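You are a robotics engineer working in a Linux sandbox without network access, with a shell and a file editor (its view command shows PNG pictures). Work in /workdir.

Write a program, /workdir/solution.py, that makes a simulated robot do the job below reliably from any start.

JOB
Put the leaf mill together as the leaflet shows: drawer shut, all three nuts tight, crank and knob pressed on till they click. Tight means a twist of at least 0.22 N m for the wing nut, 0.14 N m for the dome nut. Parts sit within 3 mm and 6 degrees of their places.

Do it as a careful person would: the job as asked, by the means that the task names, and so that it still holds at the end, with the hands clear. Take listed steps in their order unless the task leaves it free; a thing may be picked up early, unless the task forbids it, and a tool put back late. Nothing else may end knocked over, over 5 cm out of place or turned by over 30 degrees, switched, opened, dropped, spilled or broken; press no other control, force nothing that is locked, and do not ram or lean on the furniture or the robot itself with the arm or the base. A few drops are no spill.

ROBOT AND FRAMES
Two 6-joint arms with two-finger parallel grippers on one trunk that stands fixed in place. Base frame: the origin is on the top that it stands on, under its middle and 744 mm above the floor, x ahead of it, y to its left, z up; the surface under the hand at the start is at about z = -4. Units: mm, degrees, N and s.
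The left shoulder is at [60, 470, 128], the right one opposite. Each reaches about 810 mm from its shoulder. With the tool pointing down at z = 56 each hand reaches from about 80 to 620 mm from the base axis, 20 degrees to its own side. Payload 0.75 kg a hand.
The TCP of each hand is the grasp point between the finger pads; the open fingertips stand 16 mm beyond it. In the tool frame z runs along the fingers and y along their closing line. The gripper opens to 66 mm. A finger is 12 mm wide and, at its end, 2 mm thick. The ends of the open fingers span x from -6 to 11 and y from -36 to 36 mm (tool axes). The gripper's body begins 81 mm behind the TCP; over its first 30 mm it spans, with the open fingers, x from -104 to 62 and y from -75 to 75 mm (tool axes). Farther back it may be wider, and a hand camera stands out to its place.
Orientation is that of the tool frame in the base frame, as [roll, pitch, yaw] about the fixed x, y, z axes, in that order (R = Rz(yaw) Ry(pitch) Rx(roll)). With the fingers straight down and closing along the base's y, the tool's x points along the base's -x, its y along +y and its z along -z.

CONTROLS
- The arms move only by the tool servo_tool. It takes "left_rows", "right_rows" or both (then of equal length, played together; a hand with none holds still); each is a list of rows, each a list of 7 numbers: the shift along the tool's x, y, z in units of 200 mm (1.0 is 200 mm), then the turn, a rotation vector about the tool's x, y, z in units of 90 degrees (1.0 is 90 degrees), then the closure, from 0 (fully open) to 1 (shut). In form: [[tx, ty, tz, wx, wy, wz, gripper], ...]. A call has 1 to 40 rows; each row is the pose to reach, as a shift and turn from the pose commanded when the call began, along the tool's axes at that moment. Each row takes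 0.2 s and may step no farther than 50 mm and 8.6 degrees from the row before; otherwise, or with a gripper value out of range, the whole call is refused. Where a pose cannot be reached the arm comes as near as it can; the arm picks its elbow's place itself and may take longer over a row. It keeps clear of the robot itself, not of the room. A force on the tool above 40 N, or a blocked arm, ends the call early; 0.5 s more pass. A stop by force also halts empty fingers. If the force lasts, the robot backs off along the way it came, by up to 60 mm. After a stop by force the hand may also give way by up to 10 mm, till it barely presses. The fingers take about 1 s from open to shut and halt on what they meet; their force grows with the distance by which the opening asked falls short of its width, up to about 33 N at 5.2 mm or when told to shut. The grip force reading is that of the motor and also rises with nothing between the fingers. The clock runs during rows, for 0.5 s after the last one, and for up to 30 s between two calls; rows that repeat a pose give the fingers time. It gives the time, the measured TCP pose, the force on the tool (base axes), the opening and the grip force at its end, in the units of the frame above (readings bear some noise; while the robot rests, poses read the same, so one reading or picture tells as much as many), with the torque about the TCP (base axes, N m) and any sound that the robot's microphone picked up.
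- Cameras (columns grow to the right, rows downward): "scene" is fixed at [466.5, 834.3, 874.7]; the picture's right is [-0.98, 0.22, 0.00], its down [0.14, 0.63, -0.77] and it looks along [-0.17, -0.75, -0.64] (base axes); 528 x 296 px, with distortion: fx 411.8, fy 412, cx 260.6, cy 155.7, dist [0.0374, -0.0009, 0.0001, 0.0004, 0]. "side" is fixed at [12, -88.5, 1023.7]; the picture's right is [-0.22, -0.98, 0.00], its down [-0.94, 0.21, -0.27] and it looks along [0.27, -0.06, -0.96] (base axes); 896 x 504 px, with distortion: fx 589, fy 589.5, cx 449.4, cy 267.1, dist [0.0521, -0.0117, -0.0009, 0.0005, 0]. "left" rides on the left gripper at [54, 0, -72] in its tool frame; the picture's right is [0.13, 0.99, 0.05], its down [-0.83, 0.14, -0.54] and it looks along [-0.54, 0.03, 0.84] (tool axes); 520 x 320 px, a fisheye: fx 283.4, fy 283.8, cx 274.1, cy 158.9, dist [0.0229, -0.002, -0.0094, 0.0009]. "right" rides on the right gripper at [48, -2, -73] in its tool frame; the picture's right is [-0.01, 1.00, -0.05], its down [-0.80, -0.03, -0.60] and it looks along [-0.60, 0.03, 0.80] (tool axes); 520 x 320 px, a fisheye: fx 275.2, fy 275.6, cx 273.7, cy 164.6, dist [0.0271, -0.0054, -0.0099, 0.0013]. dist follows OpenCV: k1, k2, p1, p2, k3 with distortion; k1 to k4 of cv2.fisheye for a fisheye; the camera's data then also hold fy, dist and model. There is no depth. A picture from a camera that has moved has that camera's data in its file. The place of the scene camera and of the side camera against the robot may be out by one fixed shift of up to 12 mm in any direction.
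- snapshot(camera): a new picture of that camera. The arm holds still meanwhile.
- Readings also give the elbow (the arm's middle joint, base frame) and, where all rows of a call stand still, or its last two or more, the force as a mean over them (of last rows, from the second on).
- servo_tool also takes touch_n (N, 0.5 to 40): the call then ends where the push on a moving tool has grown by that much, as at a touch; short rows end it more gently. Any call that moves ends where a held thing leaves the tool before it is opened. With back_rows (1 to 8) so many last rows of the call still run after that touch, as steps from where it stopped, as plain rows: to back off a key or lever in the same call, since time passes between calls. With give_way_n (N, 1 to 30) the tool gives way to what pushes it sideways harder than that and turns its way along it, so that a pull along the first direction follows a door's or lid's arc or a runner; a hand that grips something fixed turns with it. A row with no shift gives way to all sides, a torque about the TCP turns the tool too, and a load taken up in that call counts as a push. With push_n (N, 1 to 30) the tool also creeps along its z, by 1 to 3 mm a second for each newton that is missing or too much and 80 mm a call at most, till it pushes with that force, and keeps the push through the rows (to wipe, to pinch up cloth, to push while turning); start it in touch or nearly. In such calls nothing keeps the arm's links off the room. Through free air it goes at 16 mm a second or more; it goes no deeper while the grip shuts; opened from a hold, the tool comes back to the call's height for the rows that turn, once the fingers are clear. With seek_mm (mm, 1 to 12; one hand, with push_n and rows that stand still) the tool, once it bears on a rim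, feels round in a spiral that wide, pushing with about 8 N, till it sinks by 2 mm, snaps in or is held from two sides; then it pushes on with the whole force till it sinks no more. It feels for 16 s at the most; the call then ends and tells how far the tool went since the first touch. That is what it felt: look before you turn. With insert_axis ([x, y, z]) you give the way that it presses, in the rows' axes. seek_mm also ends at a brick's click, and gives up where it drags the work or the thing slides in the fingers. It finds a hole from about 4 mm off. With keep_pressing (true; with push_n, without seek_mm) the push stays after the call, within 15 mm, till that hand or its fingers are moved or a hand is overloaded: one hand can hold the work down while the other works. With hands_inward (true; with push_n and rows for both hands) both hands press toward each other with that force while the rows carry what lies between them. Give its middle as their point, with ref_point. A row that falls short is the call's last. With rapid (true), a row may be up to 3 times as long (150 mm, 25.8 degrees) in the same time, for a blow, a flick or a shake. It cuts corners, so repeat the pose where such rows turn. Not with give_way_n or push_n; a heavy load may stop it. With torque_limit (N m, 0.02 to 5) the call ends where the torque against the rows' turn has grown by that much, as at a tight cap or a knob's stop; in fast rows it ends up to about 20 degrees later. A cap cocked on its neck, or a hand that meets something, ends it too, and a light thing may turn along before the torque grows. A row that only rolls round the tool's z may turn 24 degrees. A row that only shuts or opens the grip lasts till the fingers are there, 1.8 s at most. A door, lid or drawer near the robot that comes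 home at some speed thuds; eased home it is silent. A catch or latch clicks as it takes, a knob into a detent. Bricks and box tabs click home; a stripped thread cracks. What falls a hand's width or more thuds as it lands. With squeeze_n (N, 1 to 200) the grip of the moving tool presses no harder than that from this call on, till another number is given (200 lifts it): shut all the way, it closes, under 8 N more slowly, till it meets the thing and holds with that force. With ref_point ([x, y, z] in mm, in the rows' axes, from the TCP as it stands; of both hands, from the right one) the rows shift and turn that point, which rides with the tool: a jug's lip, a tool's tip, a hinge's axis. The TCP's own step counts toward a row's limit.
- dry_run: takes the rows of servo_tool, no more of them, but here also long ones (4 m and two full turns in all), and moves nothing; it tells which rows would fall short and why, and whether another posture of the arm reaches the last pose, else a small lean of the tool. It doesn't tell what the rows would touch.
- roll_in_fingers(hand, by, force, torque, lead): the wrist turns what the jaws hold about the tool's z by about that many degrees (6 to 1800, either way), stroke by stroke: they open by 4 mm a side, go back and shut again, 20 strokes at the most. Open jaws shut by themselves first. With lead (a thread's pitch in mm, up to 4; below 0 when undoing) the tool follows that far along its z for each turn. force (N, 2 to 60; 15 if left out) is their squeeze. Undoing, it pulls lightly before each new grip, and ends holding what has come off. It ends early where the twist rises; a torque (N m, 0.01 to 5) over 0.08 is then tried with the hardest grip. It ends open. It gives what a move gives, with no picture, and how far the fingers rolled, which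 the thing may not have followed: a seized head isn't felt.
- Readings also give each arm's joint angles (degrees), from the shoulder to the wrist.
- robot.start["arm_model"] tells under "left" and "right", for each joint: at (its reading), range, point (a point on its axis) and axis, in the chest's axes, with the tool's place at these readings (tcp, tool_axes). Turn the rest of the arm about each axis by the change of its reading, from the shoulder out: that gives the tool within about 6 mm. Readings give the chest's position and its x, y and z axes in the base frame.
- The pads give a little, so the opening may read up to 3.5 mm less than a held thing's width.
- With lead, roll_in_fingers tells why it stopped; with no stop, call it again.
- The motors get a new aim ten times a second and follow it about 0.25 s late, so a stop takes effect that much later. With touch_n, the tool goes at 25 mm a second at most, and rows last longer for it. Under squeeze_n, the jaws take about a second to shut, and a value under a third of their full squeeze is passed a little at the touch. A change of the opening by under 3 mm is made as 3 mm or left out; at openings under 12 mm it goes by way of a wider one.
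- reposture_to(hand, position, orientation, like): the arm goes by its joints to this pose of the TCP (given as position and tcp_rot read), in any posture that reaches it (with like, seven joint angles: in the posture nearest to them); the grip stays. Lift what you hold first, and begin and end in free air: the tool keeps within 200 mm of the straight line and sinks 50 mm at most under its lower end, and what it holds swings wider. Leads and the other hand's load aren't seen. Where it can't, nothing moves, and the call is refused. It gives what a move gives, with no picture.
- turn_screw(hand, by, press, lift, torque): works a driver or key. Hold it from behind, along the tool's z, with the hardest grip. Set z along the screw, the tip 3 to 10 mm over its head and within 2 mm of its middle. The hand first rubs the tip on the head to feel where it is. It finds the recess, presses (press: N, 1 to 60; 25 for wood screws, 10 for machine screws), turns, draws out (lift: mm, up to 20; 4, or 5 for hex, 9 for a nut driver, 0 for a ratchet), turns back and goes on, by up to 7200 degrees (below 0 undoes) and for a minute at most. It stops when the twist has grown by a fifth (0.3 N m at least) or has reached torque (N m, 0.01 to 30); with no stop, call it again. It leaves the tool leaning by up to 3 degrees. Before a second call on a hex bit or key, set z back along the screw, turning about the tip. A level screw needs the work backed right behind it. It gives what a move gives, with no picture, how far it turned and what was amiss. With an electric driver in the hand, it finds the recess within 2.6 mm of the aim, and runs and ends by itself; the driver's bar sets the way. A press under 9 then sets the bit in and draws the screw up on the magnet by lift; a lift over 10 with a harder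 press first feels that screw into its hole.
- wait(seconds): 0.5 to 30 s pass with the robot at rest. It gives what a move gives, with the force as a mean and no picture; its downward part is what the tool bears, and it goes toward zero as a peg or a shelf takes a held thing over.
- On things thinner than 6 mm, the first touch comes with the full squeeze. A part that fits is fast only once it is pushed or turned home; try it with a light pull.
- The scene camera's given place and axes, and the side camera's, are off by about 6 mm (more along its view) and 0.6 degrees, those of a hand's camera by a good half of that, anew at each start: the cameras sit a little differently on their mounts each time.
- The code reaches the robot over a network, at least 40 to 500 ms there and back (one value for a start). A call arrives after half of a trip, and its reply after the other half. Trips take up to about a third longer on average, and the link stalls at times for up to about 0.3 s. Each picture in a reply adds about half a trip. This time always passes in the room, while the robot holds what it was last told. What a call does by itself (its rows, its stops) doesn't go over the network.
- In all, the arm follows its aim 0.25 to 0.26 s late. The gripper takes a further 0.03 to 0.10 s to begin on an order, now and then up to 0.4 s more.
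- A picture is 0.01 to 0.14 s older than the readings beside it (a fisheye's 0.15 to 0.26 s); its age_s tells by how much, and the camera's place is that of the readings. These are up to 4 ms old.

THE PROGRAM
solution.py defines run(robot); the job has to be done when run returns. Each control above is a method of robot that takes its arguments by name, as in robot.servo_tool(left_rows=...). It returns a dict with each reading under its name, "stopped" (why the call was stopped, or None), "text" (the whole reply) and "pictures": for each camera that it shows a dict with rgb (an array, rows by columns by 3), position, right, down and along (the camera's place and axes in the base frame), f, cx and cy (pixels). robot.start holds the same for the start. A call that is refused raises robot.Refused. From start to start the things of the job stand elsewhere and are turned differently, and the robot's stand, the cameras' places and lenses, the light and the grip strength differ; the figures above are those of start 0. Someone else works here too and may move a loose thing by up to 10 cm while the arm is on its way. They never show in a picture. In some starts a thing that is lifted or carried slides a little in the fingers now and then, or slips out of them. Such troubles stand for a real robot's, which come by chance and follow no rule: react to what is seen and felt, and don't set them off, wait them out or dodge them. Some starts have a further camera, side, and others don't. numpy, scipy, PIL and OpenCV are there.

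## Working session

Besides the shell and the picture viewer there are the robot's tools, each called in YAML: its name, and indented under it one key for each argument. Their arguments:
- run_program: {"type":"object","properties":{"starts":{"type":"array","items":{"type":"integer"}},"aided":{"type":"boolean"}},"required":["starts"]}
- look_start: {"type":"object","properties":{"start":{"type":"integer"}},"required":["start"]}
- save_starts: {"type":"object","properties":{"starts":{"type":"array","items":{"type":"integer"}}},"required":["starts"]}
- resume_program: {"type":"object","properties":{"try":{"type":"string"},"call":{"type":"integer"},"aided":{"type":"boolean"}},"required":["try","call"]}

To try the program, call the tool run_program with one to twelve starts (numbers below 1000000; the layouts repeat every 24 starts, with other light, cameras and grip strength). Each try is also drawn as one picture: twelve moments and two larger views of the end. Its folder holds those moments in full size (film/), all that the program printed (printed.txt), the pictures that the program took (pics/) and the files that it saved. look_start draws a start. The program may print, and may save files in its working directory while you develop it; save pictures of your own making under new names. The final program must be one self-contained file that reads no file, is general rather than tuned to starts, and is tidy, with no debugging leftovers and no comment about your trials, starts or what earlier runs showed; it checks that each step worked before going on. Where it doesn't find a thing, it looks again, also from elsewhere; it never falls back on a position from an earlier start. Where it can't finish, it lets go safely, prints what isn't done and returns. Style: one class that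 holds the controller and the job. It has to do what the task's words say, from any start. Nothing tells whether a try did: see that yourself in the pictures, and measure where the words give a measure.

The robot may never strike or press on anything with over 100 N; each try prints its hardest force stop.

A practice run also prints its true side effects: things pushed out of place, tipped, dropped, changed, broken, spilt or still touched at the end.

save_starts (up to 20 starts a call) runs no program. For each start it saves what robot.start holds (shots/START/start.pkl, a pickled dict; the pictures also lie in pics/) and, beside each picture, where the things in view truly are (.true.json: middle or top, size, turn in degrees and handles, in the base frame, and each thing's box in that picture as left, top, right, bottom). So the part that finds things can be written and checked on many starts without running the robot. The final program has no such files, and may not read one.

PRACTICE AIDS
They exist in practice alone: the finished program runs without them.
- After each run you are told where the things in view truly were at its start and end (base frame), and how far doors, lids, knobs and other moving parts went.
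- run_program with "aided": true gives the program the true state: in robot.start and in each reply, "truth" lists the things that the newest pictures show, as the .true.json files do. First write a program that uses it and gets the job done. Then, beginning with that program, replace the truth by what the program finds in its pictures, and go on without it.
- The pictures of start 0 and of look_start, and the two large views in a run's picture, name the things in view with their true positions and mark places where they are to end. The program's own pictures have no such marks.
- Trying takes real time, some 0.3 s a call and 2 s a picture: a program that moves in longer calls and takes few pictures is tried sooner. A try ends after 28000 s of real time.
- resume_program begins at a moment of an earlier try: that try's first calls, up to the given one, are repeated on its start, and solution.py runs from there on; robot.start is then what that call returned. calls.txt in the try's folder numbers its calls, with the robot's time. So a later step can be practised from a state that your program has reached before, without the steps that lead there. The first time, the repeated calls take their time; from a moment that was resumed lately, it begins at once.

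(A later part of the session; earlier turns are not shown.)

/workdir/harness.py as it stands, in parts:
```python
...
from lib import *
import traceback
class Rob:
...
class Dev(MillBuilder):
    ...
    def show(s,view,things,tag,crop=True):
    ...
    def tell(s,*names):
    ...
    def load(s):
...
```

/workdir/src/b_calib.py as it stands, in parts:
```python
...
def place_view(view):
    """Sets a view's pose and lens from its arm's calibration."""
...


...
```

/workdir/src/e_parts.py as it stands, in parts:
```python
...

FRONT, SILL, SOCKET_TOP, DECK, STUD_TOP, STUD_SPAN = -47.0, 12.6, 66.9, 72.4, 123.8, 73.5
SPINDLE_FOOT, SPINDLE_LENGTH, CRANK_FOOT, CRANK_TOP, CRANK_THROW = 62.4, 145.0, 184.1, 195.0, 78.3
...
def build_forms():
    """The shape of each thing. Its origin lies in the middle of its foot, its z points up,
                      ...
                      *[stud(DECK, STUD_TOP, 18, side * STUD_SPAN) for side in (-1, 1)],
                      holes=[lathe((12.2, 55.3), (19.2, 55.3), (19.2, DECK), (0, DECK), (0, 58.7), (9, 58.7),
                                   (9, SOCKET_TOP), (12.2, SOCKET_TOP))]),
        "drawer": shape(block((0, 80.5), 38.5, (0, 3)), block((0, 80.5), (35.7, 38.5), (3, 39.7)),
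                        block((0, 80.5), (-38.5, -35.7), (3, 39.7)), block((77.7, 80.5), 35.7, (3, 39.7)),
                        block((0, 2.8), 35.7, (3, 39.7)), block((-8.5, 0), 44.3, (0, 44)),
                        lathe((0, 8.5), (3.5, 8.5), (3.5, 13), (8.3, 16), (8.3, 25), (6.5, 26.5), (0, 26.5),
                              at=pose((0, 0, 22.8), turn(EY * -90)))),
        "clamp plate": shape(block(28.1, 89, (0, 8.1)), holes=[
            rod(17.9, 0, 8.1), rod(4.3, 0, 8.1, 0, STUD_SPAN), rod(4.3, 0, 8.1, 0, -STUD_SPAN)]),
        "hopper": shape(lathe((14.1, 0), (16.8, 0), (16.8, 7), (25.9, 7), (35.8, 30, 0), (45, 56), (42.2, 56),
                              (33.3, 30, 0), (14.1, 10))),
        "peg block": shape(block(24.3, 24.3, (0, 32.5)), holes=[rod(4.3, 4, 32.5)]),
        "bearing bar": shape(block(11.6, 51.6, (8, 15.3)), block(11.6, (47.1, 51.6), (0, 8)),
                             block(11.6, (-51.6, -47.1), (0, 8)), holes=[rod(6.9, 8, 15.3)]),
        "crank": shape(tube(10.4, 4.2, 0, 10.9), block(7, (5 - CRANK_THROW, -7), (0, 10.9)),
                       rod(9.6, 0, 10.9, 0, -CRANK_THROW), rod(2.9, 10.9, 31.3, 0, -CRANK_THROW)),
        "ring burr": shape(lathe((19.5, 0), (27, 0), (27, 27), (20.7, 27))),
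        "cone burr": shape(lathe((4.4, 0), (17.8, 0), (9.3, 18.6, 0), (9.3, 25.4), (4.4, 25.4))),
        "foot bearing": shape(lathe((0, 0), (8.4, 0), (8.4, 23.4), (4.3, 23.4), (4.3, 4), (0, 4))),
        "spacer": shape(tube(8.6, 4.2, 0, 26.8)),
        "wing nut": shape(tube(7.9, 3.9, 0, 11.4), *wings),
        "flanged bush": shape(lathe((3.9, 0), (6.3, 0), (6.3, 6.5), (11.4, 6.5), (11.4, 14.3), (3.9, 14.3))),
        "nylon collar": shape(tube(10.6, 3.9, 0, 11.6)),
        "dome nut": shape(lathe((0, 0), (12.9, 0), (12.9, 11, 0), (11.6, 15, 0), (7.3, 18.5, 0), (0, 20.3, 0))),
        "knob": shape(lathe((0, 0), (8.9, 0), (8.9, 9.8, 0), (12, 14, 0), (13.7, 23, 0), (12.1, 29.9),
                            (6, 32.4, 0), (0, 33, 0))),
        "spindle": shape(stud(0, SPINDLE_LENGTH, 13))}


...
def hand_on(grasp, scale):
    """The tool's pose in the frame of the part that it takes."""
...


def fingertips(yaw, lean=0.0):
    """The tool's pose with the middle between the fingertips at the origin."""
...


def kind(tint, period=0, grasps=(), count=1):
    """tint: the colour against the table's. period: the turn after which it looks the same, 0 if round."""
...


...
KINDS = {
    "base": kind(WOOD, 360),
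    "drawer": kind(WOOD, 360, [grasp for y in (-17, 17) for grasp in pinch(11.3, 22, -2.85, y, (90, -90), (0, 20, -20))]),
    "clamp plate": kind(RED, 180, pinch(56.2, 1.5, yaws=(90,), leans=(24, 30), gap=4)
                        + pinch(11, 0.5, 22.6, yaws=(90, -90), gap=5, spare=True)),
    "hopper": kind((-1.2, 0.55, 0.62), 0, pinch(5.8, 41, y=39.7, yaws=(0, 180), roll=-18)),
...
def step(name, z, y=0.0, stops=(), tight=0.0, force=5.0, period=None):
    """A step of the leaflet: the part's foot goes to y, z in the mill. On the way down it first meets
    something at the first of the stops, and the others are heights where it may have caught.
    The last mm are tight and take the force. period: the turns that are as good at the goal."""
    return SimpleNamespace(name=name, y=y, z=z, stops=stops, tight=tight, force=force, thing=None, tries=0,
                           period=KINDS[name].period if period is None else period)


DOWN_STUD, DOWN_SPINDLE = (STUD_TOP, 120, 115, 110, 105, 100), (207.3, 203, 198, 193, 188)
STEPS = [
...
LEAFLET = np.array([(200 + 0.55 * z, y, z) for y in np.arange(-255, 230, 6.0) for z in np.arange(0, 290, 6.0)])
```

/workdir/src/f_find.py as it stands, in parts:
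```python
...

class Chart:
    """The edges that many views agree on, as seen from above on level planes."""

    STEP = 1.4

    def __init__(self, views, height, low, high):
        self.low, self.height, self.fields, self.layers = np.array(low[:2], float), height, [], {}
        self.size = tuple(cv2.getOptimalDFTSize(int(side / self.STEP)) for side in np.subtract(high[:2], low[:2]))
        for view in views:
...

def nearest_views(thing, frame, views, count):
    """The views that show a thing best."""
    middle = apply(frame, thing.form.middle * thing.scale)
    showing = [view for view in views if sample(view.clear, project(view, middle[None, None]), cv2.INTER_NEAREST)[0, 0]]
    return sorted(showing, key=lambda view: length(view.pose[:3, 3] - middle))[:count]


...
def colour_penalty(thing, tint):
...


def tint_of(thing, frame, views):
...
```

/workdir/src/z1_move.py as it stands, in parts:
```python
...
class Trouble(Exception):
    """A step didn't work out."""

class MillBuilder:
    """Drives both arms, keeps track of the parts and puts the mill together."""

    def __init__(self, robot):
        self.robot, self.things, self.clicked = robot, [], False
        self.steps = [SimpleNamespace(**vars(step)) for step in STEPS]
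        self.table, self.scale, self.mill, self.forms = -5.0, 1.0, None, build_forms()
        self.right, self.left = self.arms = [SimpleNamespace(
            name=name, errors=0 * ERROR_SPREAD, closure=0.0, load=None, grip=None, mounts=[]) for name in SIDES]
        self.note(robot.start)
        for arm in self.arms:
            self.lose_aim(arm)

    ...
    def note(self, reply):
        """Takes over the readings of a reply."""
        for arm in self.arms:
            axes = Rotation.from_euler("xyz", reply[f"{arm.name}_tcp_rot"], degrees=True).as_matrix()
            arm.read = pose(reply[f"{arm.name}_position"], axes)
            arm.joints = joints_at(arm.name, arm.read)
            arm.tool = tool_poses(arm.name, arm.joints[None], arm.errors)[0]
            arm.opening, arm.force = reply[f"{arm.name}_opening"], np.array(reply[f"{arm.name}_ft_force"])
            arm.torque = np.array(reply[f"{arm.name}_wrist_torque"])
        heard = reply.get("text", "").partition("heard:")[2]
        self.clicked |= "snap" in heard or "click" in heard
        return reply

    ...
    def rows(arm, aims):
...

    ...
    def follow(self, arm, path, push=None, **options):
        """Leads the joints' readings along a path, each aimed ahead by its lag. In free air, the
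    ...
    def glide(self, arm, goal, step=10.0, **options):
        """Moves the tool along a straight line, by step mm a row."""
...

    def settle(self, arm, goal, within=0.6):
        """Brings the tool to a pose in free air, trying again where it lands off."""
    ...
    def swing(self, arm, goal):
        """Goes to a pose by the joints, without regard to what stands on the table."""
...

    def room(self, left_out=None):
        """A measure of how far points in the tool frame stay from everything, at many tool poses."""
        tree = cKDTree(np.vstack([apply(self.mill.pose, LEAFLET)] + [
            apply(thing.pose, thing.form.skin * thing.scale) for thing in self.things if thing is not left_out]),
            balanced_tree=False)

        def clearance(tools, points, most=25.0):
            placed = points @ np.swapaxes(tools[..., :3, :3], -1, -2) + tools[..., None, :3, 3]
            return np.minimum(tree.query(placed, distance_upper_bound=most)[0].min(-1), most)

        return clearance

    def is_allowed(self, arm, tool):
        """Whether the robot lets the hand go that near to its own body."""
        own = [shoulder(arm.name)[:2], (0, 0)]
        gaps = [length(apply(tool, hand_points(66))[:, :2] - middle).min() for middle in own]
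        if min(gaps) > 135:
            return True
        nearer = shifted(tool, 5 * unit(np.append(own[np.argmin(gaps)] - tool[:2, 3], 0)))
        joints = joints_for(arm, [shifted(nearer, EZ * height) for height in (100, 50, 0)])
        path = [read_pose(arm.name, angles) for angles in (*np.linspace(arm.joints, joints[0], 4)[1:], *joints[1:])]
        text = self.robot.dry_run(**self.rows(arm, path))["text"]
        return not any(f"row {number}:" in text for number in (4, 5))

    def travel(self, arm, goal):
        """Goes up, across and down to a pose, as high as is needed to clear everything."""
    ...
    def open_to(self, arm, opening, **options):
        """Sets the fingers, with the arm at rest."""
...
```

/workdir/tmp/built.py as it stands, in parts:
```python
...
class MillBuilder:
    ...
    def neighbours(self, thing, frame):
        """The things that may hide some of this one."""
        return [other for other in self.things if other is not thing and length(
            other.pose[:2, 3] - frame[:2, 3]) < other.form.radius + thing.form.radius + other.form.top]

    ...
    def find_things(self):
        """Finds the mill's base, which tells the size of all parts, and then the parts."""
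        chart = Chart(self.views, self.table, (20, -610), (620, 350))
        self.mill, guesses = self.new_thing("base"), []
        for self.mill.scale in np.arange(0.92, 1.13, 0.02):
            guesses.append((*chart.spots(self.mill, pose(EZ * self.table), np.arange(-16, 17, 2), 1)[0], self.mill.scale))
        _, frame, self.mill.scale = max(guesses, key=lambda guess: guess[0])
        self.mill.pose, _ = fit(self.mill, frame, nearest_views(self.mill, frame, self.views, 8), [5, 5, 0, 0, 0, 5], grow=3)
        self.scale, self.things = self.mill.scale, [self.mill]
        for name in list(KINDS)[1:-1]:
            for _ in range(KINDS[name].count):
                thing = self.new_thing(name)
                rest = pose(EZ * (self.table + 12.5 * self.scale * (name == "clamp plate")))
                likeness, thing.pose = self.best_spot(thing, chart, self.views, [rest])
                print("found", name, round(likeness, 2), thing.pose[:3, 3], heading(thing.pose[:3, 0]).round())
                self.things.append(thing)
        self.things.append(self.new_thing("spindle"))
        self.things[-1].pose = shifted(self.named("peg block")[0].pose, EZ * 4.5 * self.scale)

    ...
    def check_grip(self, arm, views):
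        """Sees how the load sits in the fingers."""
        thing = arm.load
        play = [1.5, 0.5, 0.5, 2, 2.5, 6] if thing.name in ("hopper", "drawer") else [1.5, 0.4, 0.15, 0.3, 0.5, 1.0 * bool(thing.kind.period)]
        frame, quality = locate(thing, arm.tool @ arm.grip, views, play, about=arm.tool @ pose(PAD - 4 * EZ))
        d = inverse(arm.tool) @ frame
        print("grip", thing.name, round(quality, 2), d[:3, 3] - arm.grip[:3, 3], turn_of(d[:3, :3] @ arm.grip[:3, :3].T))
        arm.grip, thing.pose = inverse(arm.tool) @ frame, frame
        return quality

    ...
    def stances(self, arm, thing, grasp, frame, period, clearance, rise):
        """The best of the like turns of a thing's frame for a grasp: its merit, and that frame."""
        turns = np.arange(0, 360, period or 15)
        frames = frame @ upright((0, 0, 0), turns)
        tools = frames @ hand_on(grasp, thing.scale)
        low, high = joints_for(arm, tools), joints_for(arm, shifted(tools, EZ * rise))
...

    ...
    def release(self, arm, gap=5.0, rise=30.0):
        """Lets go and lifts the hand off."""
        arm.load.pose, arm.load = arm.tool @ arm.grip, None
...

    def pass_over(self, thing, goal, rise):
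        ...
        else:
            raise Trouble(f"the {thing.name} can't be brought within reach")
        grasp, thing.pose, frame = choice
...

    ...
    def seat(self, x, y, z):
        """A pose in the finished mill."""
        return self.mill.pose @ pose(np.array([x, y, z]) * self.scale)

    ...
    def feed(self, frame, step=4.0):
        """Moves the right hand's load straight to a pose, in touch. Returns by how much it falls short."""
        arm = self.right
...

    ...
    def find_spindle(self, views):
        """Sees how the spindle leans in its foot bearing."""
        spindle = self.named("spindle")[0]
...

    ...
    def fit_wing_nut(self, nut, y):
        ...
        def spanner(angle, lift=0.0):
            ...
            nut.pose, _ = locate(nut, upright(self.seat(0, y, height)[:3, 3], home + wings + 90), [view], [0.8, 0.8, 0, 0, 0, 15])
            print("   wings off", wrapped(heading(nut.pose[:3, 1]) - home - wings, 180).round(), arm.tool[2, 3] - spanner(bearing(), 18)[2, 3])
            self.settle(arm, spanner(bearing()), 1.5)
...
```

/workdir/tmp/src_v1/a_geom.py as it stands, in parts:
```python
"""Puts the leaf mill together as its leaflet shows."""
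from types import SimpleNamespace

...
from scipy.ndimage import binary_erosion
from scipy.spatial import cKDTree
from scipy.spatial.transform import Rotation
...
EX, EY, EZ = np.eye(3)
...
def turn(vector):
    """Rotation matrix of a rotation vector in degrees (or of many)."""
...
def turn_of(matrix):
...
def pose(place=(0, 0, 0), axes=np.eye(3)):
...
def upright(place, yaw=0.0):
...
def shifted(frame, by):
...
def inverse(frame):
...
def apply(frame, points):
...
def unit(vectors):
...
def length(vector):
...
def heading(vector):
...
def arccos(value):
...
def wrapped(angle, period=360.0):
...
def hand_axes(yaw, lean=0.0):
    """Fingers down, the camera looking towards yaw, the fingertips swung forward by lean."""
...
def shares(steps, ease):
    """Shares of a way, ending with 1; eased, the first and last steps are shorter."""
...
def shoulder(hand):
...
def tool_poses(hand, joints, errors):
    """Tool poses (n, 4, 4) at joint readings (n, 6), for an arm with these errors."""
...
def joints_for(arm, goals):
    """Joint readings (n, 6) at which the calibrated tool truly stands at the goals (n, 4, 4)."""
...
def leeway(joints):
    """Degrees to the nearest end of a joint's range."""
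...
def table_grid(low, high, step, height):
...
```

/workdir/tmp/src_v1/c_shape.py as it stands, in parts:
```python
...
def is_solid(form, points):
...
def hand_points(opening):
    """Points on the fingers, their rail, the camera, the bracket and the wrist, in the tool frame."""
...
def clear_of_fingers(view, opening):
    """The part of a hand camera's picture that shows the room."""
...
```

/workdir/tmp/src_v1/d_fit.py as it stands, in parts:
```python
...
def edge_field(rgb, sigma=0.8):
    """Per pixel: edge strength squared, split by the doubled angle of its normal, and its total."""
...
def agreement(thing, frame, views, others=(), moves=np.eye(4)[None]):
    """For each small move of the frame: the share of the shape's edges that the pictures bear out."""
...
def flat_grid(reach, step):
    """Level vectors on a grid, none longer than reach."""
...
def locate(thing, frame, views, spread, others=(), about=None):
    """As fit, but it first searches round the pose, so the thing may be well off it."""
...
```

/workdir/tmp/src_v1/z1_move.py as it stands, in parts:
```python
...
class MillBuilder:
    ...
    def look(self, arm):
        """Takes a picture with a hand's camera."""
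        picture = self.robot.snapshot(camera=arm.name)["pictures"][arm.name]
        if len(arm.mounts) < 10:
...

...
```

```bash
cd /workdir && python3 - <<'E'
p='src/z1_move.py';s=open(p).read()
s=s.replace('''        text = self.robot.dry_run(**self.rows(arm, path))["text"]
        return not any(f"row {number}:" in text for number in (4, 5))
''','''        short_rows = self.robot.dry_run(**self.rows(arm, path))["text"].partition("(")[0]
        return str(len(path)) not in short_rows
''')
s+='''
    def park(self, arm):
        if length((arm.tool - PARKED[arm.name])[:3, 3]) > 30:
            self.travel(arm, PARKED[arm.name])

    def make_way_for(self, arm):
        self.park(self.left if arm is self.right else self.right)
'''
open(p,'w').write(s)
E
cat > src/z2_see.py <<'E'

    # ------------------------------------------------------------ seeing

    def look(self, arm):
        """Takes a picture with a hand's camera."""
        picture = self.robot.snapshot(camera=arm.name)["pictures"][arm.name]
        if len(arm.mounts) < 10:
            axes = np.transpose([picture["right"], picture["down"], picture["along"]])
            arm.mounts.append(inverse(arm.read) @ pose(picture["position"], axes))
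            mean = np.mean(arm.mounts, axis=0)
            arm.mount = pose(mean[:3, 3], Rotation.from_matrix(mean[:3, :3]).as_matrix())
            arm.focal = np.array([picture["f"], picture["fy"]])
        view = SimpleNamespace(arm=arm, joints=arm.joints, rgb=np.asarray(picture["rgb"], np.uint8),
                               dist=picture["dist"], middle=np.array([picture["cx"], picture["cy"]]))
        view.opening = arm.opening #D
        place_view(view)
        view.edges, view.clear = edge_field(view.rgb), clear_of_fingers(view, arm.opening)
        return view

    def look_at(self, arm, spot, count=2, distance=125.0, yaw=None):
        """Pictures of a spot from about that far and from different sides, the first one towards yaw."""
        yaws, leans, ranges = np.mgrid[0:360:20, -20:21:10, 0:121:30].reshape(3, -1)
        tools = np.array([pose(spot, hand_axes(*angles)) @ pose((distance + more) * np.array([0.62, 0, -0.78]) - [50, 0, -72])
                          for *angles, more in zip(yaws, leans, ranges)])
        joints, points = joints_for(arm, tools), hand_points(max(arm.opening, 66 - 66 * arm.closure))
        merit = -ranges / 30 - np.abs(leans) / 25 - np.abs(joints[:, 5]) / 200
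        merit[(leeway(joints) < 4) | (tools[:, 2, 3] < self.table + 35) | (self.cramping(arm, tools) > 0)] = -np.inf
        clearance, wanted, views = self.room(), heading(-arm.tool[:3, 0]) if yaw is None else yaw, []
        while len(views) < count and np.isfinite(merit.max()):
            best = np.argmax(merit - np.abs(wrapped(yaws - wanted)) / (200 if yaw is None else 30))
            if clearance(shifted(tools[best], np.outer((0, 40), EZ)), points).min() > 14:
                self.travel(arm, tools[best])
                views.append(self.look(arm))
                merit -= np.maximum(0, 1 - np.abs(wrapped(yaws - yaws[best])) / 80) * 6
            merit[best] = -np.inf
        return views

    def survey(self):
        """Pictures of the whole table, taken with both hands."""
        views = []
        for arm in (self.left, self.right):
            if self.things:
                self.make_way_for(arm)
            arm.closure = 0.0
            for x, y, z, yaw, lean, roll in LOOKOUTS[arm.name]:
                tool = pose((x, y, z), hand_axes(yaw, lean) @ turn(EX * roll))
                if self.things:
                    self.travel(arm, shifted(tool, EZ * max(0, 275 - z)))
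                else:
                    self.swing(arm, tool)
                views.append(self.look(arm))
        return views

    def calibrate(self, views, rounds):
        self.table, disagreement = calibrate(self.arms, views, self.table, rounds)
        print("cal", self.table, disagreement) #D
        for arm in self.arms:
            arm.tool = tool_poses(arm.name, arm.joints[None], arm.errors)[0]
        if disagreement > 1:
            raise Trouble("the pictures of the table don't agree")

    def new_thing(self, name):
        return SimpleNamespace(name=name, kind=KINDS[name], form=self.forms[name], scale=self.scale, pose=None,
                               on_mill=False, tried=[])

    def named(self, name):
        return next(thing for thing in self.things if thing.name == name)

    def nearer_arm(self, spot):
        return self.left if length((spot - shoulder("right"))[:2]) > 560 and spot[1] > 0 else self.right

    def neighbours(self, thing, frame):
        """The things that may hide some of this one."""
        return [other for other in self.things if other is not thing and length(
            other.pose[:2, 3] - frame[:2, 3]) < other.form.radius + thing.form.radius + other.form.top]

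    def likeness(self, thing, frame, views):
        """How well edges and colour in the views bear out a thing at that pose: over 0.4 if it is there."""
        return agreement(thing, frame, views, others=self.neighbours(thing, frame))[0] - colour_penalty(
            thing, tint_of(thing, frame, views))

    def is_free(self, thing, frame):
        """Whether a thing could be there without reaching into another or into the leaflet."""
        points = apply(frame, thing.form.core * thing.scale)
        x, y, _ = apply(inverse(self.mill.pose), points.mean(0))
        return not (x > 205 and -230 < y < 200) and not any(
            is_solid(other.form, apply(inverse(other.pose), points) / other.scale).mean() > 0.15
            for other in self.neighbours(thing, frame))

    def likely_poses(self, thing, chart, views, rests):
        """The likeliest poses of a thing on the chart, the best one first."""
        spots, results = [], []
        for rest in rests:
            period = thing.kind.period if abs(rest[2, 2]) > 0.99 else 360
            yaws = np.arange(0, period or 1, min(12, 260 / thing.form.radius))
            spots += [(score, frame, period) for score, frame in chart.spots(thing, rest, yaws, 30) if self.is_free(thing, frame)]
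        for _, frame, period in sorted(spots, key=lambda spot: -spot[0])[:4 + len(rests)]:
            near = nearest_views(thing, frame, views, 4)
            frame, quality = fit(thing, frame, near, [3, 3, 0, 0, 0, 8 * bool(period)], reaches=(2, 1.2), about=pose(frame[:3, 3]))
            results.append((self.likeness(thing, frame, near) + (quality - 0.5) / 2, frame))
        results.sort(key=lambda result: -result[0])
        print("likely", thing.name, *[f"{l:.2f}{f[:2, 3].round()}" for l, f in results[:2]]) #D
        return [frame for _, frame in results]

    def chart_things(self, views):
        """Finds the mill's base, which tells the size of all parts, and then the parts."""
        chart = Chart(views, self.table, *TABLE)
        self.mill, guesses = self.new_thing("base"), []
        for self.mill.scale in np.arange(0.9, 1.15, 0.02):
            guesses.append((*chart.spots(self.mill, pose(EZ * self.table), np.arange(-16, 17, 2), 1)[0], self.mill.scale))
        _, frame, self.mill.scale = max(guesses, key=lambda guess: guess[0])
        self.mill.pose, _ = fit(self.mill, frame, nearest_views(self.mill, frame, views, 8), [5, 5, 0, 0, 0, 5], grow=3)
        self.scale, self.things = self.mill.scale, [self.mill]
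        for name in list(KINDS)[1:]:
            for _ in range(KINDS[name].count):
                thing = self.new_thing(name)
                if name == "spindle":
                    thing.pose = self.in_peg_block()
                else:
                    rest = pose(EZ * (self.table + PLATE_REST * self.scale * (name == "clamp plate")))
                    thing.pose = self.likely_poses(thing, chart, views, [rest])[0]
                self.things.append(thing)

    def in_peg_block(self):
        return shifted(self.named("peg block").pose, EZ * 4.5 * self.scale)

    def find_things(self):
        """Finds everything from high up. Then closer views refine the calibration and the base's place."""
        views = self.survey()
        self.calibrate(views, CALIBRATION_ROUNDS)
        self.chart_things(views)
        close = self.look_at(self.right, self.seat(0, DECK)[:3, 3], 5, 170)
        spots = [thing.pose[:3, 3] for thing in self.things if thing.form.radius < 30]
        for arm in self.arms:
            self.make_way_for(arm)
            own = [spot for spot in spots if self.nearer_arm(spot) is arm] + [np.array([x, 40, self.table]) for x in (170, 330)]
            for number, spot in enumerate(sorted(own, key=lambda spot: abs(spot[1]))):
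                views += self.look_at(arm, spot, 1, 150, heading(spot - shoulder(arm.name)) + 70 * (number % 3 - 1))
        self.make_way_for(self.right)
        table = self.table
        self.calibrate(views + close, CALIBRATION_ROUNDS[-1:])
        for thing in self.things:
            thing.pose = shifted(thing.pose, EZ * (self.table - table))
        self.mill.pose, quality = fit(self.mill, self.mill.pose, close, [3, 3, 0.05, 0, 0, 3], grow=2, reaches=(2, 1.5, 1.2))
        print("base", quality, self.mill.pose[:3, 3], heading(self.mill.pose[:3, 0]), self.mill.scale, self.scale) #D
        if quality < 0.2:
            raise Trouble("the mill's base isn't found")
        self.scale = self.mill.scale
        for thing in self.things:
            thing.scale = self.scale
        self.plate_rest = apply(self.named("clamp plate").pose, table_grid((-55, -80), (56, 81), 10, 0).reshape(-1, 3))

    def refit(self, thing, views):
        """Fits a resting thing anew near where it was last seen. Tells whether it is there."""
        if thing.name == "spindle" and thing.pose[2, 2] > 0.9:
            there = self.refit(self.named("peg block"), views)
            thing.pose = pose(self.in_peg_block()[:3, 3], thing.pose[:3, :3])
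            return there
        others, turns = self.neighbours(thing, thing.pose), thing.kind.period > 0 or abs(thing.pose[2, 2]) < 0.99
        frame, _ = locate(thing, thing.pose, views, [3, 3, 0, 0, 0, 4 * turns], others, pose(thing.pose[:3, 3]))
        likeness = self.likeness(thing, frame, views)
        print("refit", thing.name, round(likeness, 2), frame[:3, 3] - thing.pose[:3, 3]) #D
        if likeness > 0.27:
            thing.pose = frame
        for view in views: self.show(view, thing, "pre") #D
        return likeness > 0.27

    def find_again(self, thing):
        """Looks for a thing where it was last seen, then round there, and then all over the table."""
        thing.on_mill, spot = False, np.append(thing.pose[:2, 3], self.table)
        rests = [shifted(rest, EZ * self.table) for rest in resting_poses(thing)]
        if thing.name == "clamp plate":
            rests.append(pose(EZ * (self.table + PLATE_REST * self.scale)))
        for wide in (False, True):
            arm = self.nearer_arm(spot)
            self.make_way_for(arm)
            arm.closure = 0.0
            views = self.survey() if wide else self.look_at(arm, spot, 4, 270)
            chart = Chart(views, self.table, *(TABLE if wide else np.clip([spot[:2] - 190, spot[:2] + 190], *TABLE)))
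            for frame in self.likely_poses(thing, chart, views, rests)[:2 + wide]:
                thing.pose, arm = frame, self.nearer_arm(frame[:3, 3])
                self.make_way_for(arm)
                if self.refit(thing, self.look_at(arm, middle_of(thing), 2, 125 + thing.form.radius)):
                    return
        raise Trouble(f"the {thing.name} isn't found")

    def check_grip(self, arm):
        """Sees how the load sits in the fingers."""
        thing, view = arm.load, self.look(arm)
        play = {"hopper": [1.5, 0.5, 0.5, 2, 2.5, 6], "drawer": [1.5, 0.4, 0.3, 0.3, 1, 1]}.get(
            thing.name, [1.5, 0.4, 0.15, 0.3, 0.5, 1.0 * bool(thing.kind.period)])
        frame, quality = locate(thing, arm.tool @ arm.grip, [view], play, about=arm.tool @ pose(PAD - 4 * EZ))
        d = inverse(arm.tool) @ frame #D
        print("grip", thing.name, round(quality, 2), d[:3, 3] - arm.grip[:3, 3], turn_of(d[:3, :3] @ arm.grip[:3, :3].T)) #D
        arm.grip, thing.pose = inverse(arm.tool) @ frame, frame
        self.show(view, thing, "held") #D

    def find_spindle(self):
        """Sees how the spindle leans in its foot bearing."""
        spindle, views = self.named("spindle"), self.look_at(self.right, self.seat(0, 195)[:3, 3], 2, 135)
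        old = spindle.pose #D
        spindle.pose, quality = locate(spindle, self.seat(0, SPINDLE_FOOT), views, [0.2, 0.2, 0.05, 2.5, 2.5, 0],
                                       self.neighbours(spindle, spindle.pose))
        print("spindle", round(quality, 2), "tip", spindle.pose[:2, 2] * 145, "moved", (spindle.pose - old)[:2, 2] * 145) #D
        for view in views: self.show(view, spindle, "spin") #D
        self.tell("spindle") #D
        return quality

    def measure(self, thing, spread, yaw=None):
        """Sees from two sides how a part sits on the mill. Returns the share of its edges matched."""
        top = apply(thing.pose, thing.form.middle * [1, 1, 1.7] * thing.scale)
        views = self.look_at(self.right, top, 2, 120 + thing.form.radius / 2, yaw)
        thing.pose, quality = locate(thing, thing.pose, views, spread, self.neighbours(thing, thing.pose))
        print("measure", thing.name, round(quality, 2), apply(inverse(self.mill.pose), thing.pose[:3, 3]) / self.scale, turn_of((inverse(self.mill.pose) @ thing.pose)[:3, :3])[2].round(1), "tilt", arccos(thing.pose[2, 2]).round(1)) #D
        for view in views: self.show(view, thing, "seat") #D
        self.tell(thing.name) #D
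        return quality
E
cat > src/z3_job.py <<'E'

    # ------------------------------------------------------------ taking and putting down

    @staticmethod
    def cramping(arm, tools):
        """By how many mm the hand comes nearer to the robot's own body than is surely allowed."""
        points = hand_points(66)[260:] @ np.swapaxes(tools[..., :2, :3], -1, -2) + tools[..., None, :2, 3]
        return np.maximum(0, np.maximum(130 - length(points - shoulder(arm.name)[:2]), 80 - length(points)).max(-1))

    def stance(self, arm, thing, grasp, frame, period, clearance, rise):
        """The best of the like turns of a thing's frame for a grasp: its merit, and that frame."""
        frames = frame @ upright((0, 0, 0), np.arange(0, 360, period or 15))
        tools = frames @ hand_on(grasp, thing.scale)
        low, high = joints_for(arm, tools), joints_for(arm, shifted(tools, EZ * rise))
        reach, points = np.minimum(leeway(low), leeway(high)), hand_points(min(66, grasp.width * thing.scale + 2 * grasp.gap))
        heights = tools[:, 2, :3] @ points.T + tools[:, 2, 3:] - self.table
        usable = np.flatnonzero((reach > 0) & (heights > np.where(points[:, 2] > -20, -0.5, 6)).all(1))
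        if len(usable):
            frames, tools = frames[usable], tools[usable]
            room = np.min([clearance(shifted(tools, EZ * height), points, 9.0) for height in (0, 10, 25, 45)], axis=0)
            cramping = self.cramping(arm, tools)
            merit = np.minimum(reach[usable], 12) / 4 - np.abs(low[usable, 5]) / 90 + room - cramping / 3
            for tried in thing.tried:
                merit -= 5 * (length((tools - tried)[:, :3, 3]) < 20) * ((tools * tried)[:, :3, :3].sum((1, 2)) > 2.8)
            for best in [i for i in np.argsort(-merit) if room[i] > 2][:6]:
                if not cramping[best] or self.is_allowed(arm, tools[best]):
                    return merit[best], frames[best]
        return -np.inf, frame

    def choose_grasp(self, arm, thing, goal, step=None):
        """A grasp that suits a thing both where it is and at its goal, with its frames at the two places.
        Without a step, the goal is another place on the table."""
        clearance, options = self.room(thing), []
        period, rise = (step.period, (step.stops[0] - step.z) * self.scale + 12) if step else (thing.kind.period, 45)
        for grasp in thing.kind.grasps:
            if step and grasp.spare and not thing.on_mill:
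                continue
            merit, start = self.stance(arm, thing, grasp, thing.pose, thing.kind.period, clearance, 45)
            if np.isfinite(merit):
                more, end = self.stance(arm, thing, grasp, goal, period, clearance, rise)
                options.append((merit + more - abs(grasp.lean) / 10 - 3 * grasp.spare, grasp, start, end))
        merit, *choice = max(options, key=lambda option: option[0], default=[-np.inf])
        print("grasp", thing.name, arm.name, round(merit, 1), choice and (choice[0].lean, choice[0].width)) #D
        return choice if np.isfinite(merit) else None

    def grip(self, arm, thing, grasp):
        """Looks at a thing from close by and closes the fingers on it."""
        hand, width = hand_on(grasp, thing.scale), grasp.width * thing.scale
        arm.closure = max(0.0, 1 - (width + 2 * grasp.gap) / 66)
        above = (thing.form.skin - grasp.point) @ thing.pose[2, :3] * thing.scale
        self.travel(arm, shifted(thing.pose @ hand, EZ * (above.max() + 25)))
        if not thing.on_mill and not self.refit(thing, [self.look(arm)]) and not self.refit(
                thing, self.look_at(arm, thing.pose[:3, 3], 2, 140 + thing.form.radius)):
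            raise Lost(thing)
        thing.tried.append(thing.pose @ hand)
        self.settle(arm, shifted(thing.pose @ hand, EZ * (above.max() + 5)), 1.2)
        self.settle(arm, shifted(thing.pose @ hand, EZ * 0.3), 0.8)
        self.open_to(arm, 0)
        print("width", thing.name, arm.opening, round(width, 1)) #D
        if abs(arm.opening - width + 0.8) > 2.5:
            raise Trouble(f"the {thing.name} isn't between the fingers")
        thing.tried.pop()
        arm.load, arm.grip, arm.held_width = thing, inverse(arm.tool) @ thing.pose, arm.opening
        arm.grip[1, 3] = inverse(hand)[1, 3]

    def take(self, arm, thing, grasp):
        self.make_way_for(arm)
        self.grip(arm, thing, grasp)
        self.glide(arm, shifted(arm.tool, EZ * (40 if thing.name == "spindle" else 20)), 6)
        self.check_load(arm)
        self.check_grip(arm)

    def check_load(self, arm):
        if arm.opening < min(2.5, arm.held_width / 2):
            thing, arm.load = arm.load, None
            thing.pose = arm.tool @ arm.grip
            raise Lost(thing)

    def release(self, arm, gap=5.0, rise=30.0):
        """Lets go and lifts the hand off."""
        if arm.load:
            arm.load.pose, arm.load = arm.tool @ arm.grip, None
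        self.open_to(arm, arm.opening + 2 * gap + 1)
        self.glide(arm, shifted(arm.tool, EZ * rise), 8)

    def set_down(self, arm, frame):
        tool = frame @ inverse(arm.grip)
        self.travel(arm, shifted(tool, EZ * 20))
        self.check_load(arm)
        self.glide(arm, shifted(tool, EZ * 4), 6)
        self.glide(arm, shifted(tool, EZ * -2), 2, push=0 * EZ)
        thing = arm.load
        self.release(arm)
        thing.pose = pose((*thing.pose[:2, 3], frame[2, 3]), frame[:3, :3])

    def free_places(self, arm, thing):
        """Poses on the table where a hand may leave a thing for the right hand, the best ones first."""
        spots = table_grid((130, -460), (480, 130), 20, self.table).reshape(-1, 3)
        yaws = heading(self.mill.pose[:3, 0]) + np.arange(0, thing.kind.period or 1, 45)
        frames = upright(spots[:, None], yaws).reshape(-1, 4, 4)
        skin = thing.form.skin[::1 + len(thing.form.skin) // 60] * thing.scale
        kept = [self.plate_rest] + [self.drawer_way()] * (not self.named("drawer").on_mill and thing.name != "drawer")
        room, places = self.room(thing, *kept)(frames, skin, 45.0), frames[:, :3, 3]
        merit = room - length(places - thing.pose[:3, 3]) / 50 - np.maximum(0, 200 - length(places)) / 2
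        for hand in {arm.name, "right"}:
            merit -= np.maximum(0, np.abs(length((places - shoulder(hand))[:, :2]) - 385) - 135) / 4
        chosen = []
        while len(chosen) < 25 and room[best := merit.argmax()] > 12:
            chosen.append(frames[best])
            merit -= 3 * (length(places - places[best]) < 30) + 99 * (np.arange(len(merit)) == best)
        return chosen

    def move_aside(self, step):
        """Either hand sets a part down at a free place from where the right hand can fit it."""
        thing = step.thing
        for arm in sorted(self.arms, key=lambda arm: arm is not self.nearer_arm(thing.pose[:3, 3])):
            for frame in self.free_places(arm, thing) if self.choose_grasp(arm, thing, thing.pose) else ():
                if choice := self.choose_grasp(arm, thing, frame):
                    grasp, start, thing.pose = choice
                    suits = self.choose_grasp(self.right, thing, self.goal_of(step), step)
                    frame, thing.pose = thing.pose, start
                    if suits:
                        self.take(arm, thing, grasp)
                        self.set_down(arm, frame)
                        return
        raise Trouble(f"the {thing.name} can't be brought within reach")

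    def prepare(self, step):
        """Sees to it that the right hand can take a step's part. Returns the grasp and its frames."""
        for _ in range(3):
            if choice := self.choose_grasp(self.right, step.thing, self.goal_of(step), step):
                return choice
            if step.thing.on_mill:
                break
            self.move_aside(step)
        raise Trouble(f"there is no way to take the {step.name}")

    # ------------------------------------------------------------ fitting parts

    def seat(self, y, z, x=0.0):
        """A pose in the finished mill."""
        return self.mill.pose @ pose(np.array([x, y, z]) * self.scale)

    def in_mill(self, frame):
        """The place of a pose in the mill, at the parts' middle size."""
        return apply(inverse(self.mill.pose), frame[:3, 3]) / self.scale

    def goal_of(self, step):
        if step.name == "drawer":
            return self.seat(0, SILL, FRONT - 84.5)
        if step.name == "knob" and self.named("crank").on_mill:
            return self.named("crank").pose @ pose(np.array([0, step.y, step.z - CRANK_FOOT]) * self.scale)
        if step.name == "flanged bush" and self.named("bearing bar").on_mill:
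            x, y, _ = self.in_mill(self.named("bearing bar").pose)
            return self.seat(y, step.z, x)
        return self.seat(step.y, step.z)

    def way_down(self, step, goal):
        """The poses that a part goes through. Near the spindle's tip, it leans with the spindle."""
        foot, lean = pose(self.seat(0, SPINDLE_FOOT)[:3, 3]), np.degrees(np.cross(EZ, self.named("spindle").pose[:3, 2]))
        heights = np.array([step.stops[0] + 12, step.stops[0] + 3, *step.stops[1:], step.z + step.tight])
        leaning = np.interp(step.stops[0] - heights, (14.5, 19), (1, 0)) * on_spindle(step)
        return [foot @ pose(axes=turn(lean * share)) @ inverse(foot) @ goal @ pose(EZ * (z - step.z) * self.scale)
                for z, share in zip(heights, leaning)]

    def feed(self, frame):
        """Moves the right hand's load straight to a pose, in touch. Returns by how much it falls short."""
        arm = self.right
        goal = frame @ inverse(arm.grip)
        way = unit(goal[:3, 3] - arm.tool[:3, 3])
        self.glide(arm, goal, 4, push=0 * EZ, touch_n=14)
        print('   off', (arm.tool @ arm.grip - frame)[:3, 3].round(1), 'z', self.in_mill(arm.tool @ arm.grip)[2].round(1)) #D
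        self.check_load(arm)
        return (goal - arm.tool)[:3, 3] @ way

    def lead(self, frames, way):
        """Leads the load this way through the poses. Where it catches, it is drawn back and tried
        a little aside. Tells whether it got through."""
        arm, aside = self.right, np.eye(4)
        across, swivel = unit(np.cross(way, EY)), 0.7 * (arm.load.name == "clamp plate")
        for frame in frames:
            tries = 0
            while self.feed(frame @ aside) > (2.2 if frame is not frames[-1] or tries < 2 else 3.2):
                tries += 1
                print("STUCK", arm.load.name, tries) #D
                if tries > 22:
                    return False
                offset = turn(way * 137.5 * tries) @ across * 0.55 * (1 + (tries - 1) % 16) ** 0.5 * (1 + abs(way[0]))
                aside = upright(offset @ frame[:3, :3], swivel * (tries % 3 - 1))
                back = shifted(frame @ aside, way * ((arm.tool @ arm.grip - frame)[:3, 3] @ way - 2.5))
                self.feed(back)
                self.settle(arm, back @ inverse(arm.grip), 0.8)
            aside = pose(aside[:3, 3] * 0.7)
        return True

    def press(self, force, tool=None):
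        """The right hand presses with a force where it stands, or towards a pose."""
        arm = self.right
        return not self.follow(arm, joints_for(arm, [arm.tool if tool is None else tool] * 5), push=force)["stopped"]

    def bring(self, step):
        """Takes a step's part, from the table or from where it got stuck, and leads it down as far
        as it goes freely. Returns its goal, or None if it didn't get there."""
        arm, thing = self.right, step.thing
        grasp, thing.pose, goal = self.prepare(step)
        self.clicked = False
        if thing.on_mill:
            self.grip(arm, thing, grasp)
            twist = heading((inverse(goal) @ thing.pose)[:3, 0])
            goal = goal @ upright((0, 0, 0), twist - wrapped(twist, step.period or 1))
            *frames, last = self.way_down(step, goal)
            return goal if self.lead([frame for frame in frames if frame[2, 3] < thing.pose[2, 3]] + [last], -EZ) else None
        self.take(arm, thing, grasp)
        hover, entry, *frames = self.way_down(step, goal)
        self.travel(arm, hover @ inverse(arm.grip))
        self.check_load(arm)
        self.check_grip(arm)
        self.settle(arm, entry @ inverse(arm.grip))
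        through = self.lead(frames, -EZ)
        if not through and self.in_mill(arm.tool @ arm.grip)[2] > step.stops[0] - 5:
            raise Trouble(f"the {thing.name} doesn't go on")
        thing.on_mill = True
        return goal if through else None

    def is_seated(self, step):
        """Sees whether a part that is on the mill has come down to its place."""
        thing = step.thing
        if step.name == "spindle":
            quality = self.find_spindle()
        else:
            quality = self.measure(thing, [1, 1, 3, 1.5, 1.5, 2 * bool(thing.kind.period)])
        if quality < 0.15:
            raise Lost(thing)
        high = (thing.pose - self.goal_of(step))[2, 3]
        return high < 1.6 + 0.4 * step.tries and arccos(thing.pose[2, 2]) < 6

    def mount(self, step):
        """Puts a part in its place and presses it home."""
        arm, thing = self.right, step.thing
        if on_spindle(step) and not thing.on_mill:
            self.find_spindle()
        goal = self.bring(step)
        if goal is not None:
            # The knob is pressed towards the spindle's foot, so that it doesn't lever the spindle over.
            way = self.mill.pose[:3, 1] * 0.5 * (step.name == "knob") - EZ
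            for force in np.linspace(0, step.force, 2 + int(step.force // 6))[1:]:
                if self.clicked or not self.press(way * force, goal @ inverse(arm.grip)):
                    break
                print("   pressed", round(force), (arm.tool @ arm.grip - goal)[:3, 3].round(1)) #D
        self.press(0 * EZ)
        self.release(arm, 4, (step.stops[0] - self.in_mill(arm.tool @ arm.grip)[2]) * self.scale + 15)
        unheard = step.name in ("crank", "knob") and not self.clicked and step.tries < 2
        if not self.is_seated(step) or unheard:
            raise Trouble(f"the {thing.name} isn't home")

    # ------------------------------------------------------------ the drawer

    def drawer_way(self):
        """Points on the stretch of table that the drawer passes over."""
        return apply(self.mill.pose, table_grid((FRONT - 116, -48), (FRONT, 49), 4, 12).reshape(-1, 3) * self.scale)

    def insert_drawer(self, step):
        """Clears the way and sets the drawer half into its opening."""
        arm, drawer, way = self.right, step.thing, cKDTree(self.drawer_way())
        for other in self.steps[1:]:
            if way.query(apply(other.thing.pose, other.thing.form.skin * self.scale))[0].min() < 6:
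                self.move_aside(other)
        grasp, drawer.pose, mouth = self.prepare(step)
        self.take(arm, drawer, grasp)
        self.travel(arm, shifted(mouth @ inverse(arm.grip), EZ * 20 - EX * 4))
        self.check_load(arm)
        self.check_grip(arm)
        self.settle(arm, shifted(mouth @ inverse(arm.grip), EZ * 5))
        self.feed(mouth)
        if not self.lead([mouth @ pose((depth, 0, 0.7)) for depth in (9, 15, 55)], mouth[:3, 0]):
            self.feed(mouth @ pose((-4, 0, 1)))
            raise Trouble("the drawer doesn't go in")
        drawer.on_mill = True
        self.release(arm, 4, 50)

    def fit_drawer(self, step):
        """Inserts the drawer and pushes it shut with the fingertips."""
        arm, drawer = self.right, step.thing
        if not drawer.on_mill:
            self.insert_drawer(step)
        start, end = (self.seat(0, SILL + 17, x) @ fingertips(0, 15) for x in (self.in_mill(drawer.pose)[0] - 45, FRONT - 30))
        arm.closure = 0.5
        self.travel(arm, shifted(start, EZ * 40))
        self.settle(arm, start, 1.5)
        self.open_to(arm, 0)
        self.glide(arm, end, 4, push=0 * EZ)
        for force in (8, 16, 25):
            if not self.press(self.mill.pose[:3, 0] * force, end):
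                break
            print('  tip', (arm.tool - end)[:3, 3]) #D
        self.press(0 * EZ)
        self.glide(arm, shifted(arm.tool, EZ * 10 - EX * 15))
        self.open_to(arm, 33)
        drawer.pose = self.seat(0, SILL, FRONT)
        self.measure(drawer, [6, 1, 0.3, 0, 0, 1], yaw=0)
        if self.in_mill(drawer.pose)[0] < FRONT - 1.6 - 0.4 * step.tries:
            raise Trouble("the drawer isn't shut")

    # ------------------------------------------------------------ the nuts

    def pivot(self, spot, lean=0 * EZ):
        """A frame for the right hand to turn in: its x points away from the shoulder."""
        return pose(spot, turn(lean) @ turn(EZ * heading(spot - shoulder("right"))))

    def bearing(self, pivot):
        return heading(-self.right.tool[:3, 0] @ pivot[:3, :3])

    def sweep(self, pivot, end, **options):
        """Turns the right hand, with the fingertips at the pivot, to a bearing. Tells whether it was stopped."""
        start = self.bearing(pivot)
        tools = [pivot @ fingertips(start + (end - start) * share) for share in shares(abs(end - start) / 8, ease=True)]
        return bool(self.follow(self.right, joints_for(self.right, tools), **options)["stopped"])

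    def stroke(self, step, pivot, twist):
        """Turns a nut clockwise for one stroke. The stroke ends where the nut first resists, and the
        next one goes in small steps. Tells whether the twist was reached."""
        arm = self.right
        while self.bearing(pivot) > -100:
            if step.snug:
                self.sweep(pivot, self.bearing(pivot) - 8, push=0 * EZ)
                print("   twist", round(self.bearing(pivot)), arm.torque[2]) #D
                if arm.torque[2] >= twist:
                    return True
            elif self.sweep(pivot, max(self.bearing(pivot) - 110, -110), push=0 * EZ, torque_limit=twist / 2) or (
                    arm.torque[2] > 0.14):
                step.snug = True
                return False
        step.snug = arm.torque[2] > 0.12
        return False

    def spanner_lean(self, step):
        """The lean at which the hand turns over a wing nut within reach and clear of the spindle."""
        clearance, points, options = self.room(step.thing), hand_points(self.right.opening), []
        for lean in flat_grid(14, 3.5):
            high, low = (self.pivot(self.seat(step.y, z)[:3, 3], lean) for z in (143, 116))
            reach = leeway(joints_for(self.right, [high @ fingertips(angle) for angle in (-110, 0, 110)])).min()
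            tools = np.array([low @ fingertips(angle) for angle in range(-130, 141, 10)])
            options.append((min(reach, 8) / 2 + clearance(tools, points[points[:, 2] < -50], 9).min() - length(lean) / 3, lean))
        print("lean", *max(options, key=lambda option: option[0])) #D
        return max(options, key=lambda option: option[0])[1]

    def fit_wing_nut(self, step):
        """Sets a wing nut on its stud and turns it by its wings, with the open fingers as a spanner."""
        arm, nut = self.right, step.thing
        if not nut.on_mill:
            self.find_spindle()
            self.bring(step)
            self.release(arm, 2, 20)
        self.open_to(arm, 15.8 * self.scale + 4.7)
        lean, height = self.spanner_lean(step), min(self.in_mill(nut.pose)[2], step.z + step.tight)
        for count in range(30):
            pivot = self.pivot(self.seat(step.y, height + 9)[:3, 3], lean)
            above, wings = shifted(pivot, EZ * 18), heading(nut.pose[:3, 1] @ pivot[:3, :3])
            if count == 0:
                self.travel(arm, above @ fingertips(wrapped(wings - 50, 180) + 50))
            self.sweep(above, wrapped(wings - 50, 180) + 50)
            view = self.look(arm)
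            nut.pose, quality = locate(nut, upright(self.seat(step.y, height)[:3, 3], heading(nut.pose[:3, 0])), [view],
                                       [0.8, 0.8, 0, 0, 0, 25])
            off = wrapped(heading(nut.pose[:3, 1] @ pivot[:3, :3]) - wings, 180)
            print("   wings off", off.round(), round(quality, 2)) #D
            if count % 5 == 0: self.show(view, nut, "wings") #D
            if abs(off) > 20:
                self.sweep(above, wrapped(wings + off - 50, 180) + 50)
            self.settle(arm, pivot @ fingertips(self.bearing(pivot)), 1.5)
            tight = self.stroke(step, pivot, WING_NUT_TWIST)
            height = max(step.z, height - 0.62)
            nut.pose = upright(self.seat(step.y, height)[:3, 3], heading(-arm.tool[:3, 0]) + 135)
            self.sweep(pivot, self.bearing(pivot) + 20, push=0 * EZ)
            self.glide(arm, above @ fingertips(self.bearing(pivot)))
            if tight:
                self.measure(nut, [0.8, 0.8, 3, 0, 0, 20])
                if self.in_mill(nut.pose)[2] < step.z + 2 + 0.4 * step.tries:
                    return
                break
        raise Trouble("a wing nut isn't tight")

    def find_crank(self):
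        """Sees where the crank points and how the spindle stands."""
        crank = self.named("crank")
        before = crank.pose
        if self.measure(crank, [2, 2, 0.3, 1, 1, 10]) < 0.25:
            crank.pose = before
            self.measure(crank, [1, 1, 0, 0, 0, 100])
        self.carry_along(before)

    def carry_along(self, before):
        """What is fast to the crank has moved with it."""
        for thing in map(self.named, ("dome nut", "knob")):
            if thing.on_mill:
                thing.pose = self.named("crank").pose @ inverse(before) @ thing.pose

    def turn_crank(self, yaw, within):
        """Takes the crank by its hub, or by the dome nut, turns it and sets the spindle upright."""
        arm, crank = self.right, self.named("crank")
        tip, width = (CRANK_TOP + 4, 25.8) if self.named("dome nut").on_mill else (CRANK_FOOT + 2.5, 20.8)
        for count in range(7):
            self.find_crank()
            angle = wrapped(yaw - heading(crank.pose[:3, 0]))
            if max(abs(angle), length(self.in_mill(crank.pose)[:2])) < within + 0.15 * count:
                return
            start = self.pivot(apply(crank.pose, EZ * (tip - CRANK_FOOT) * self.scale))
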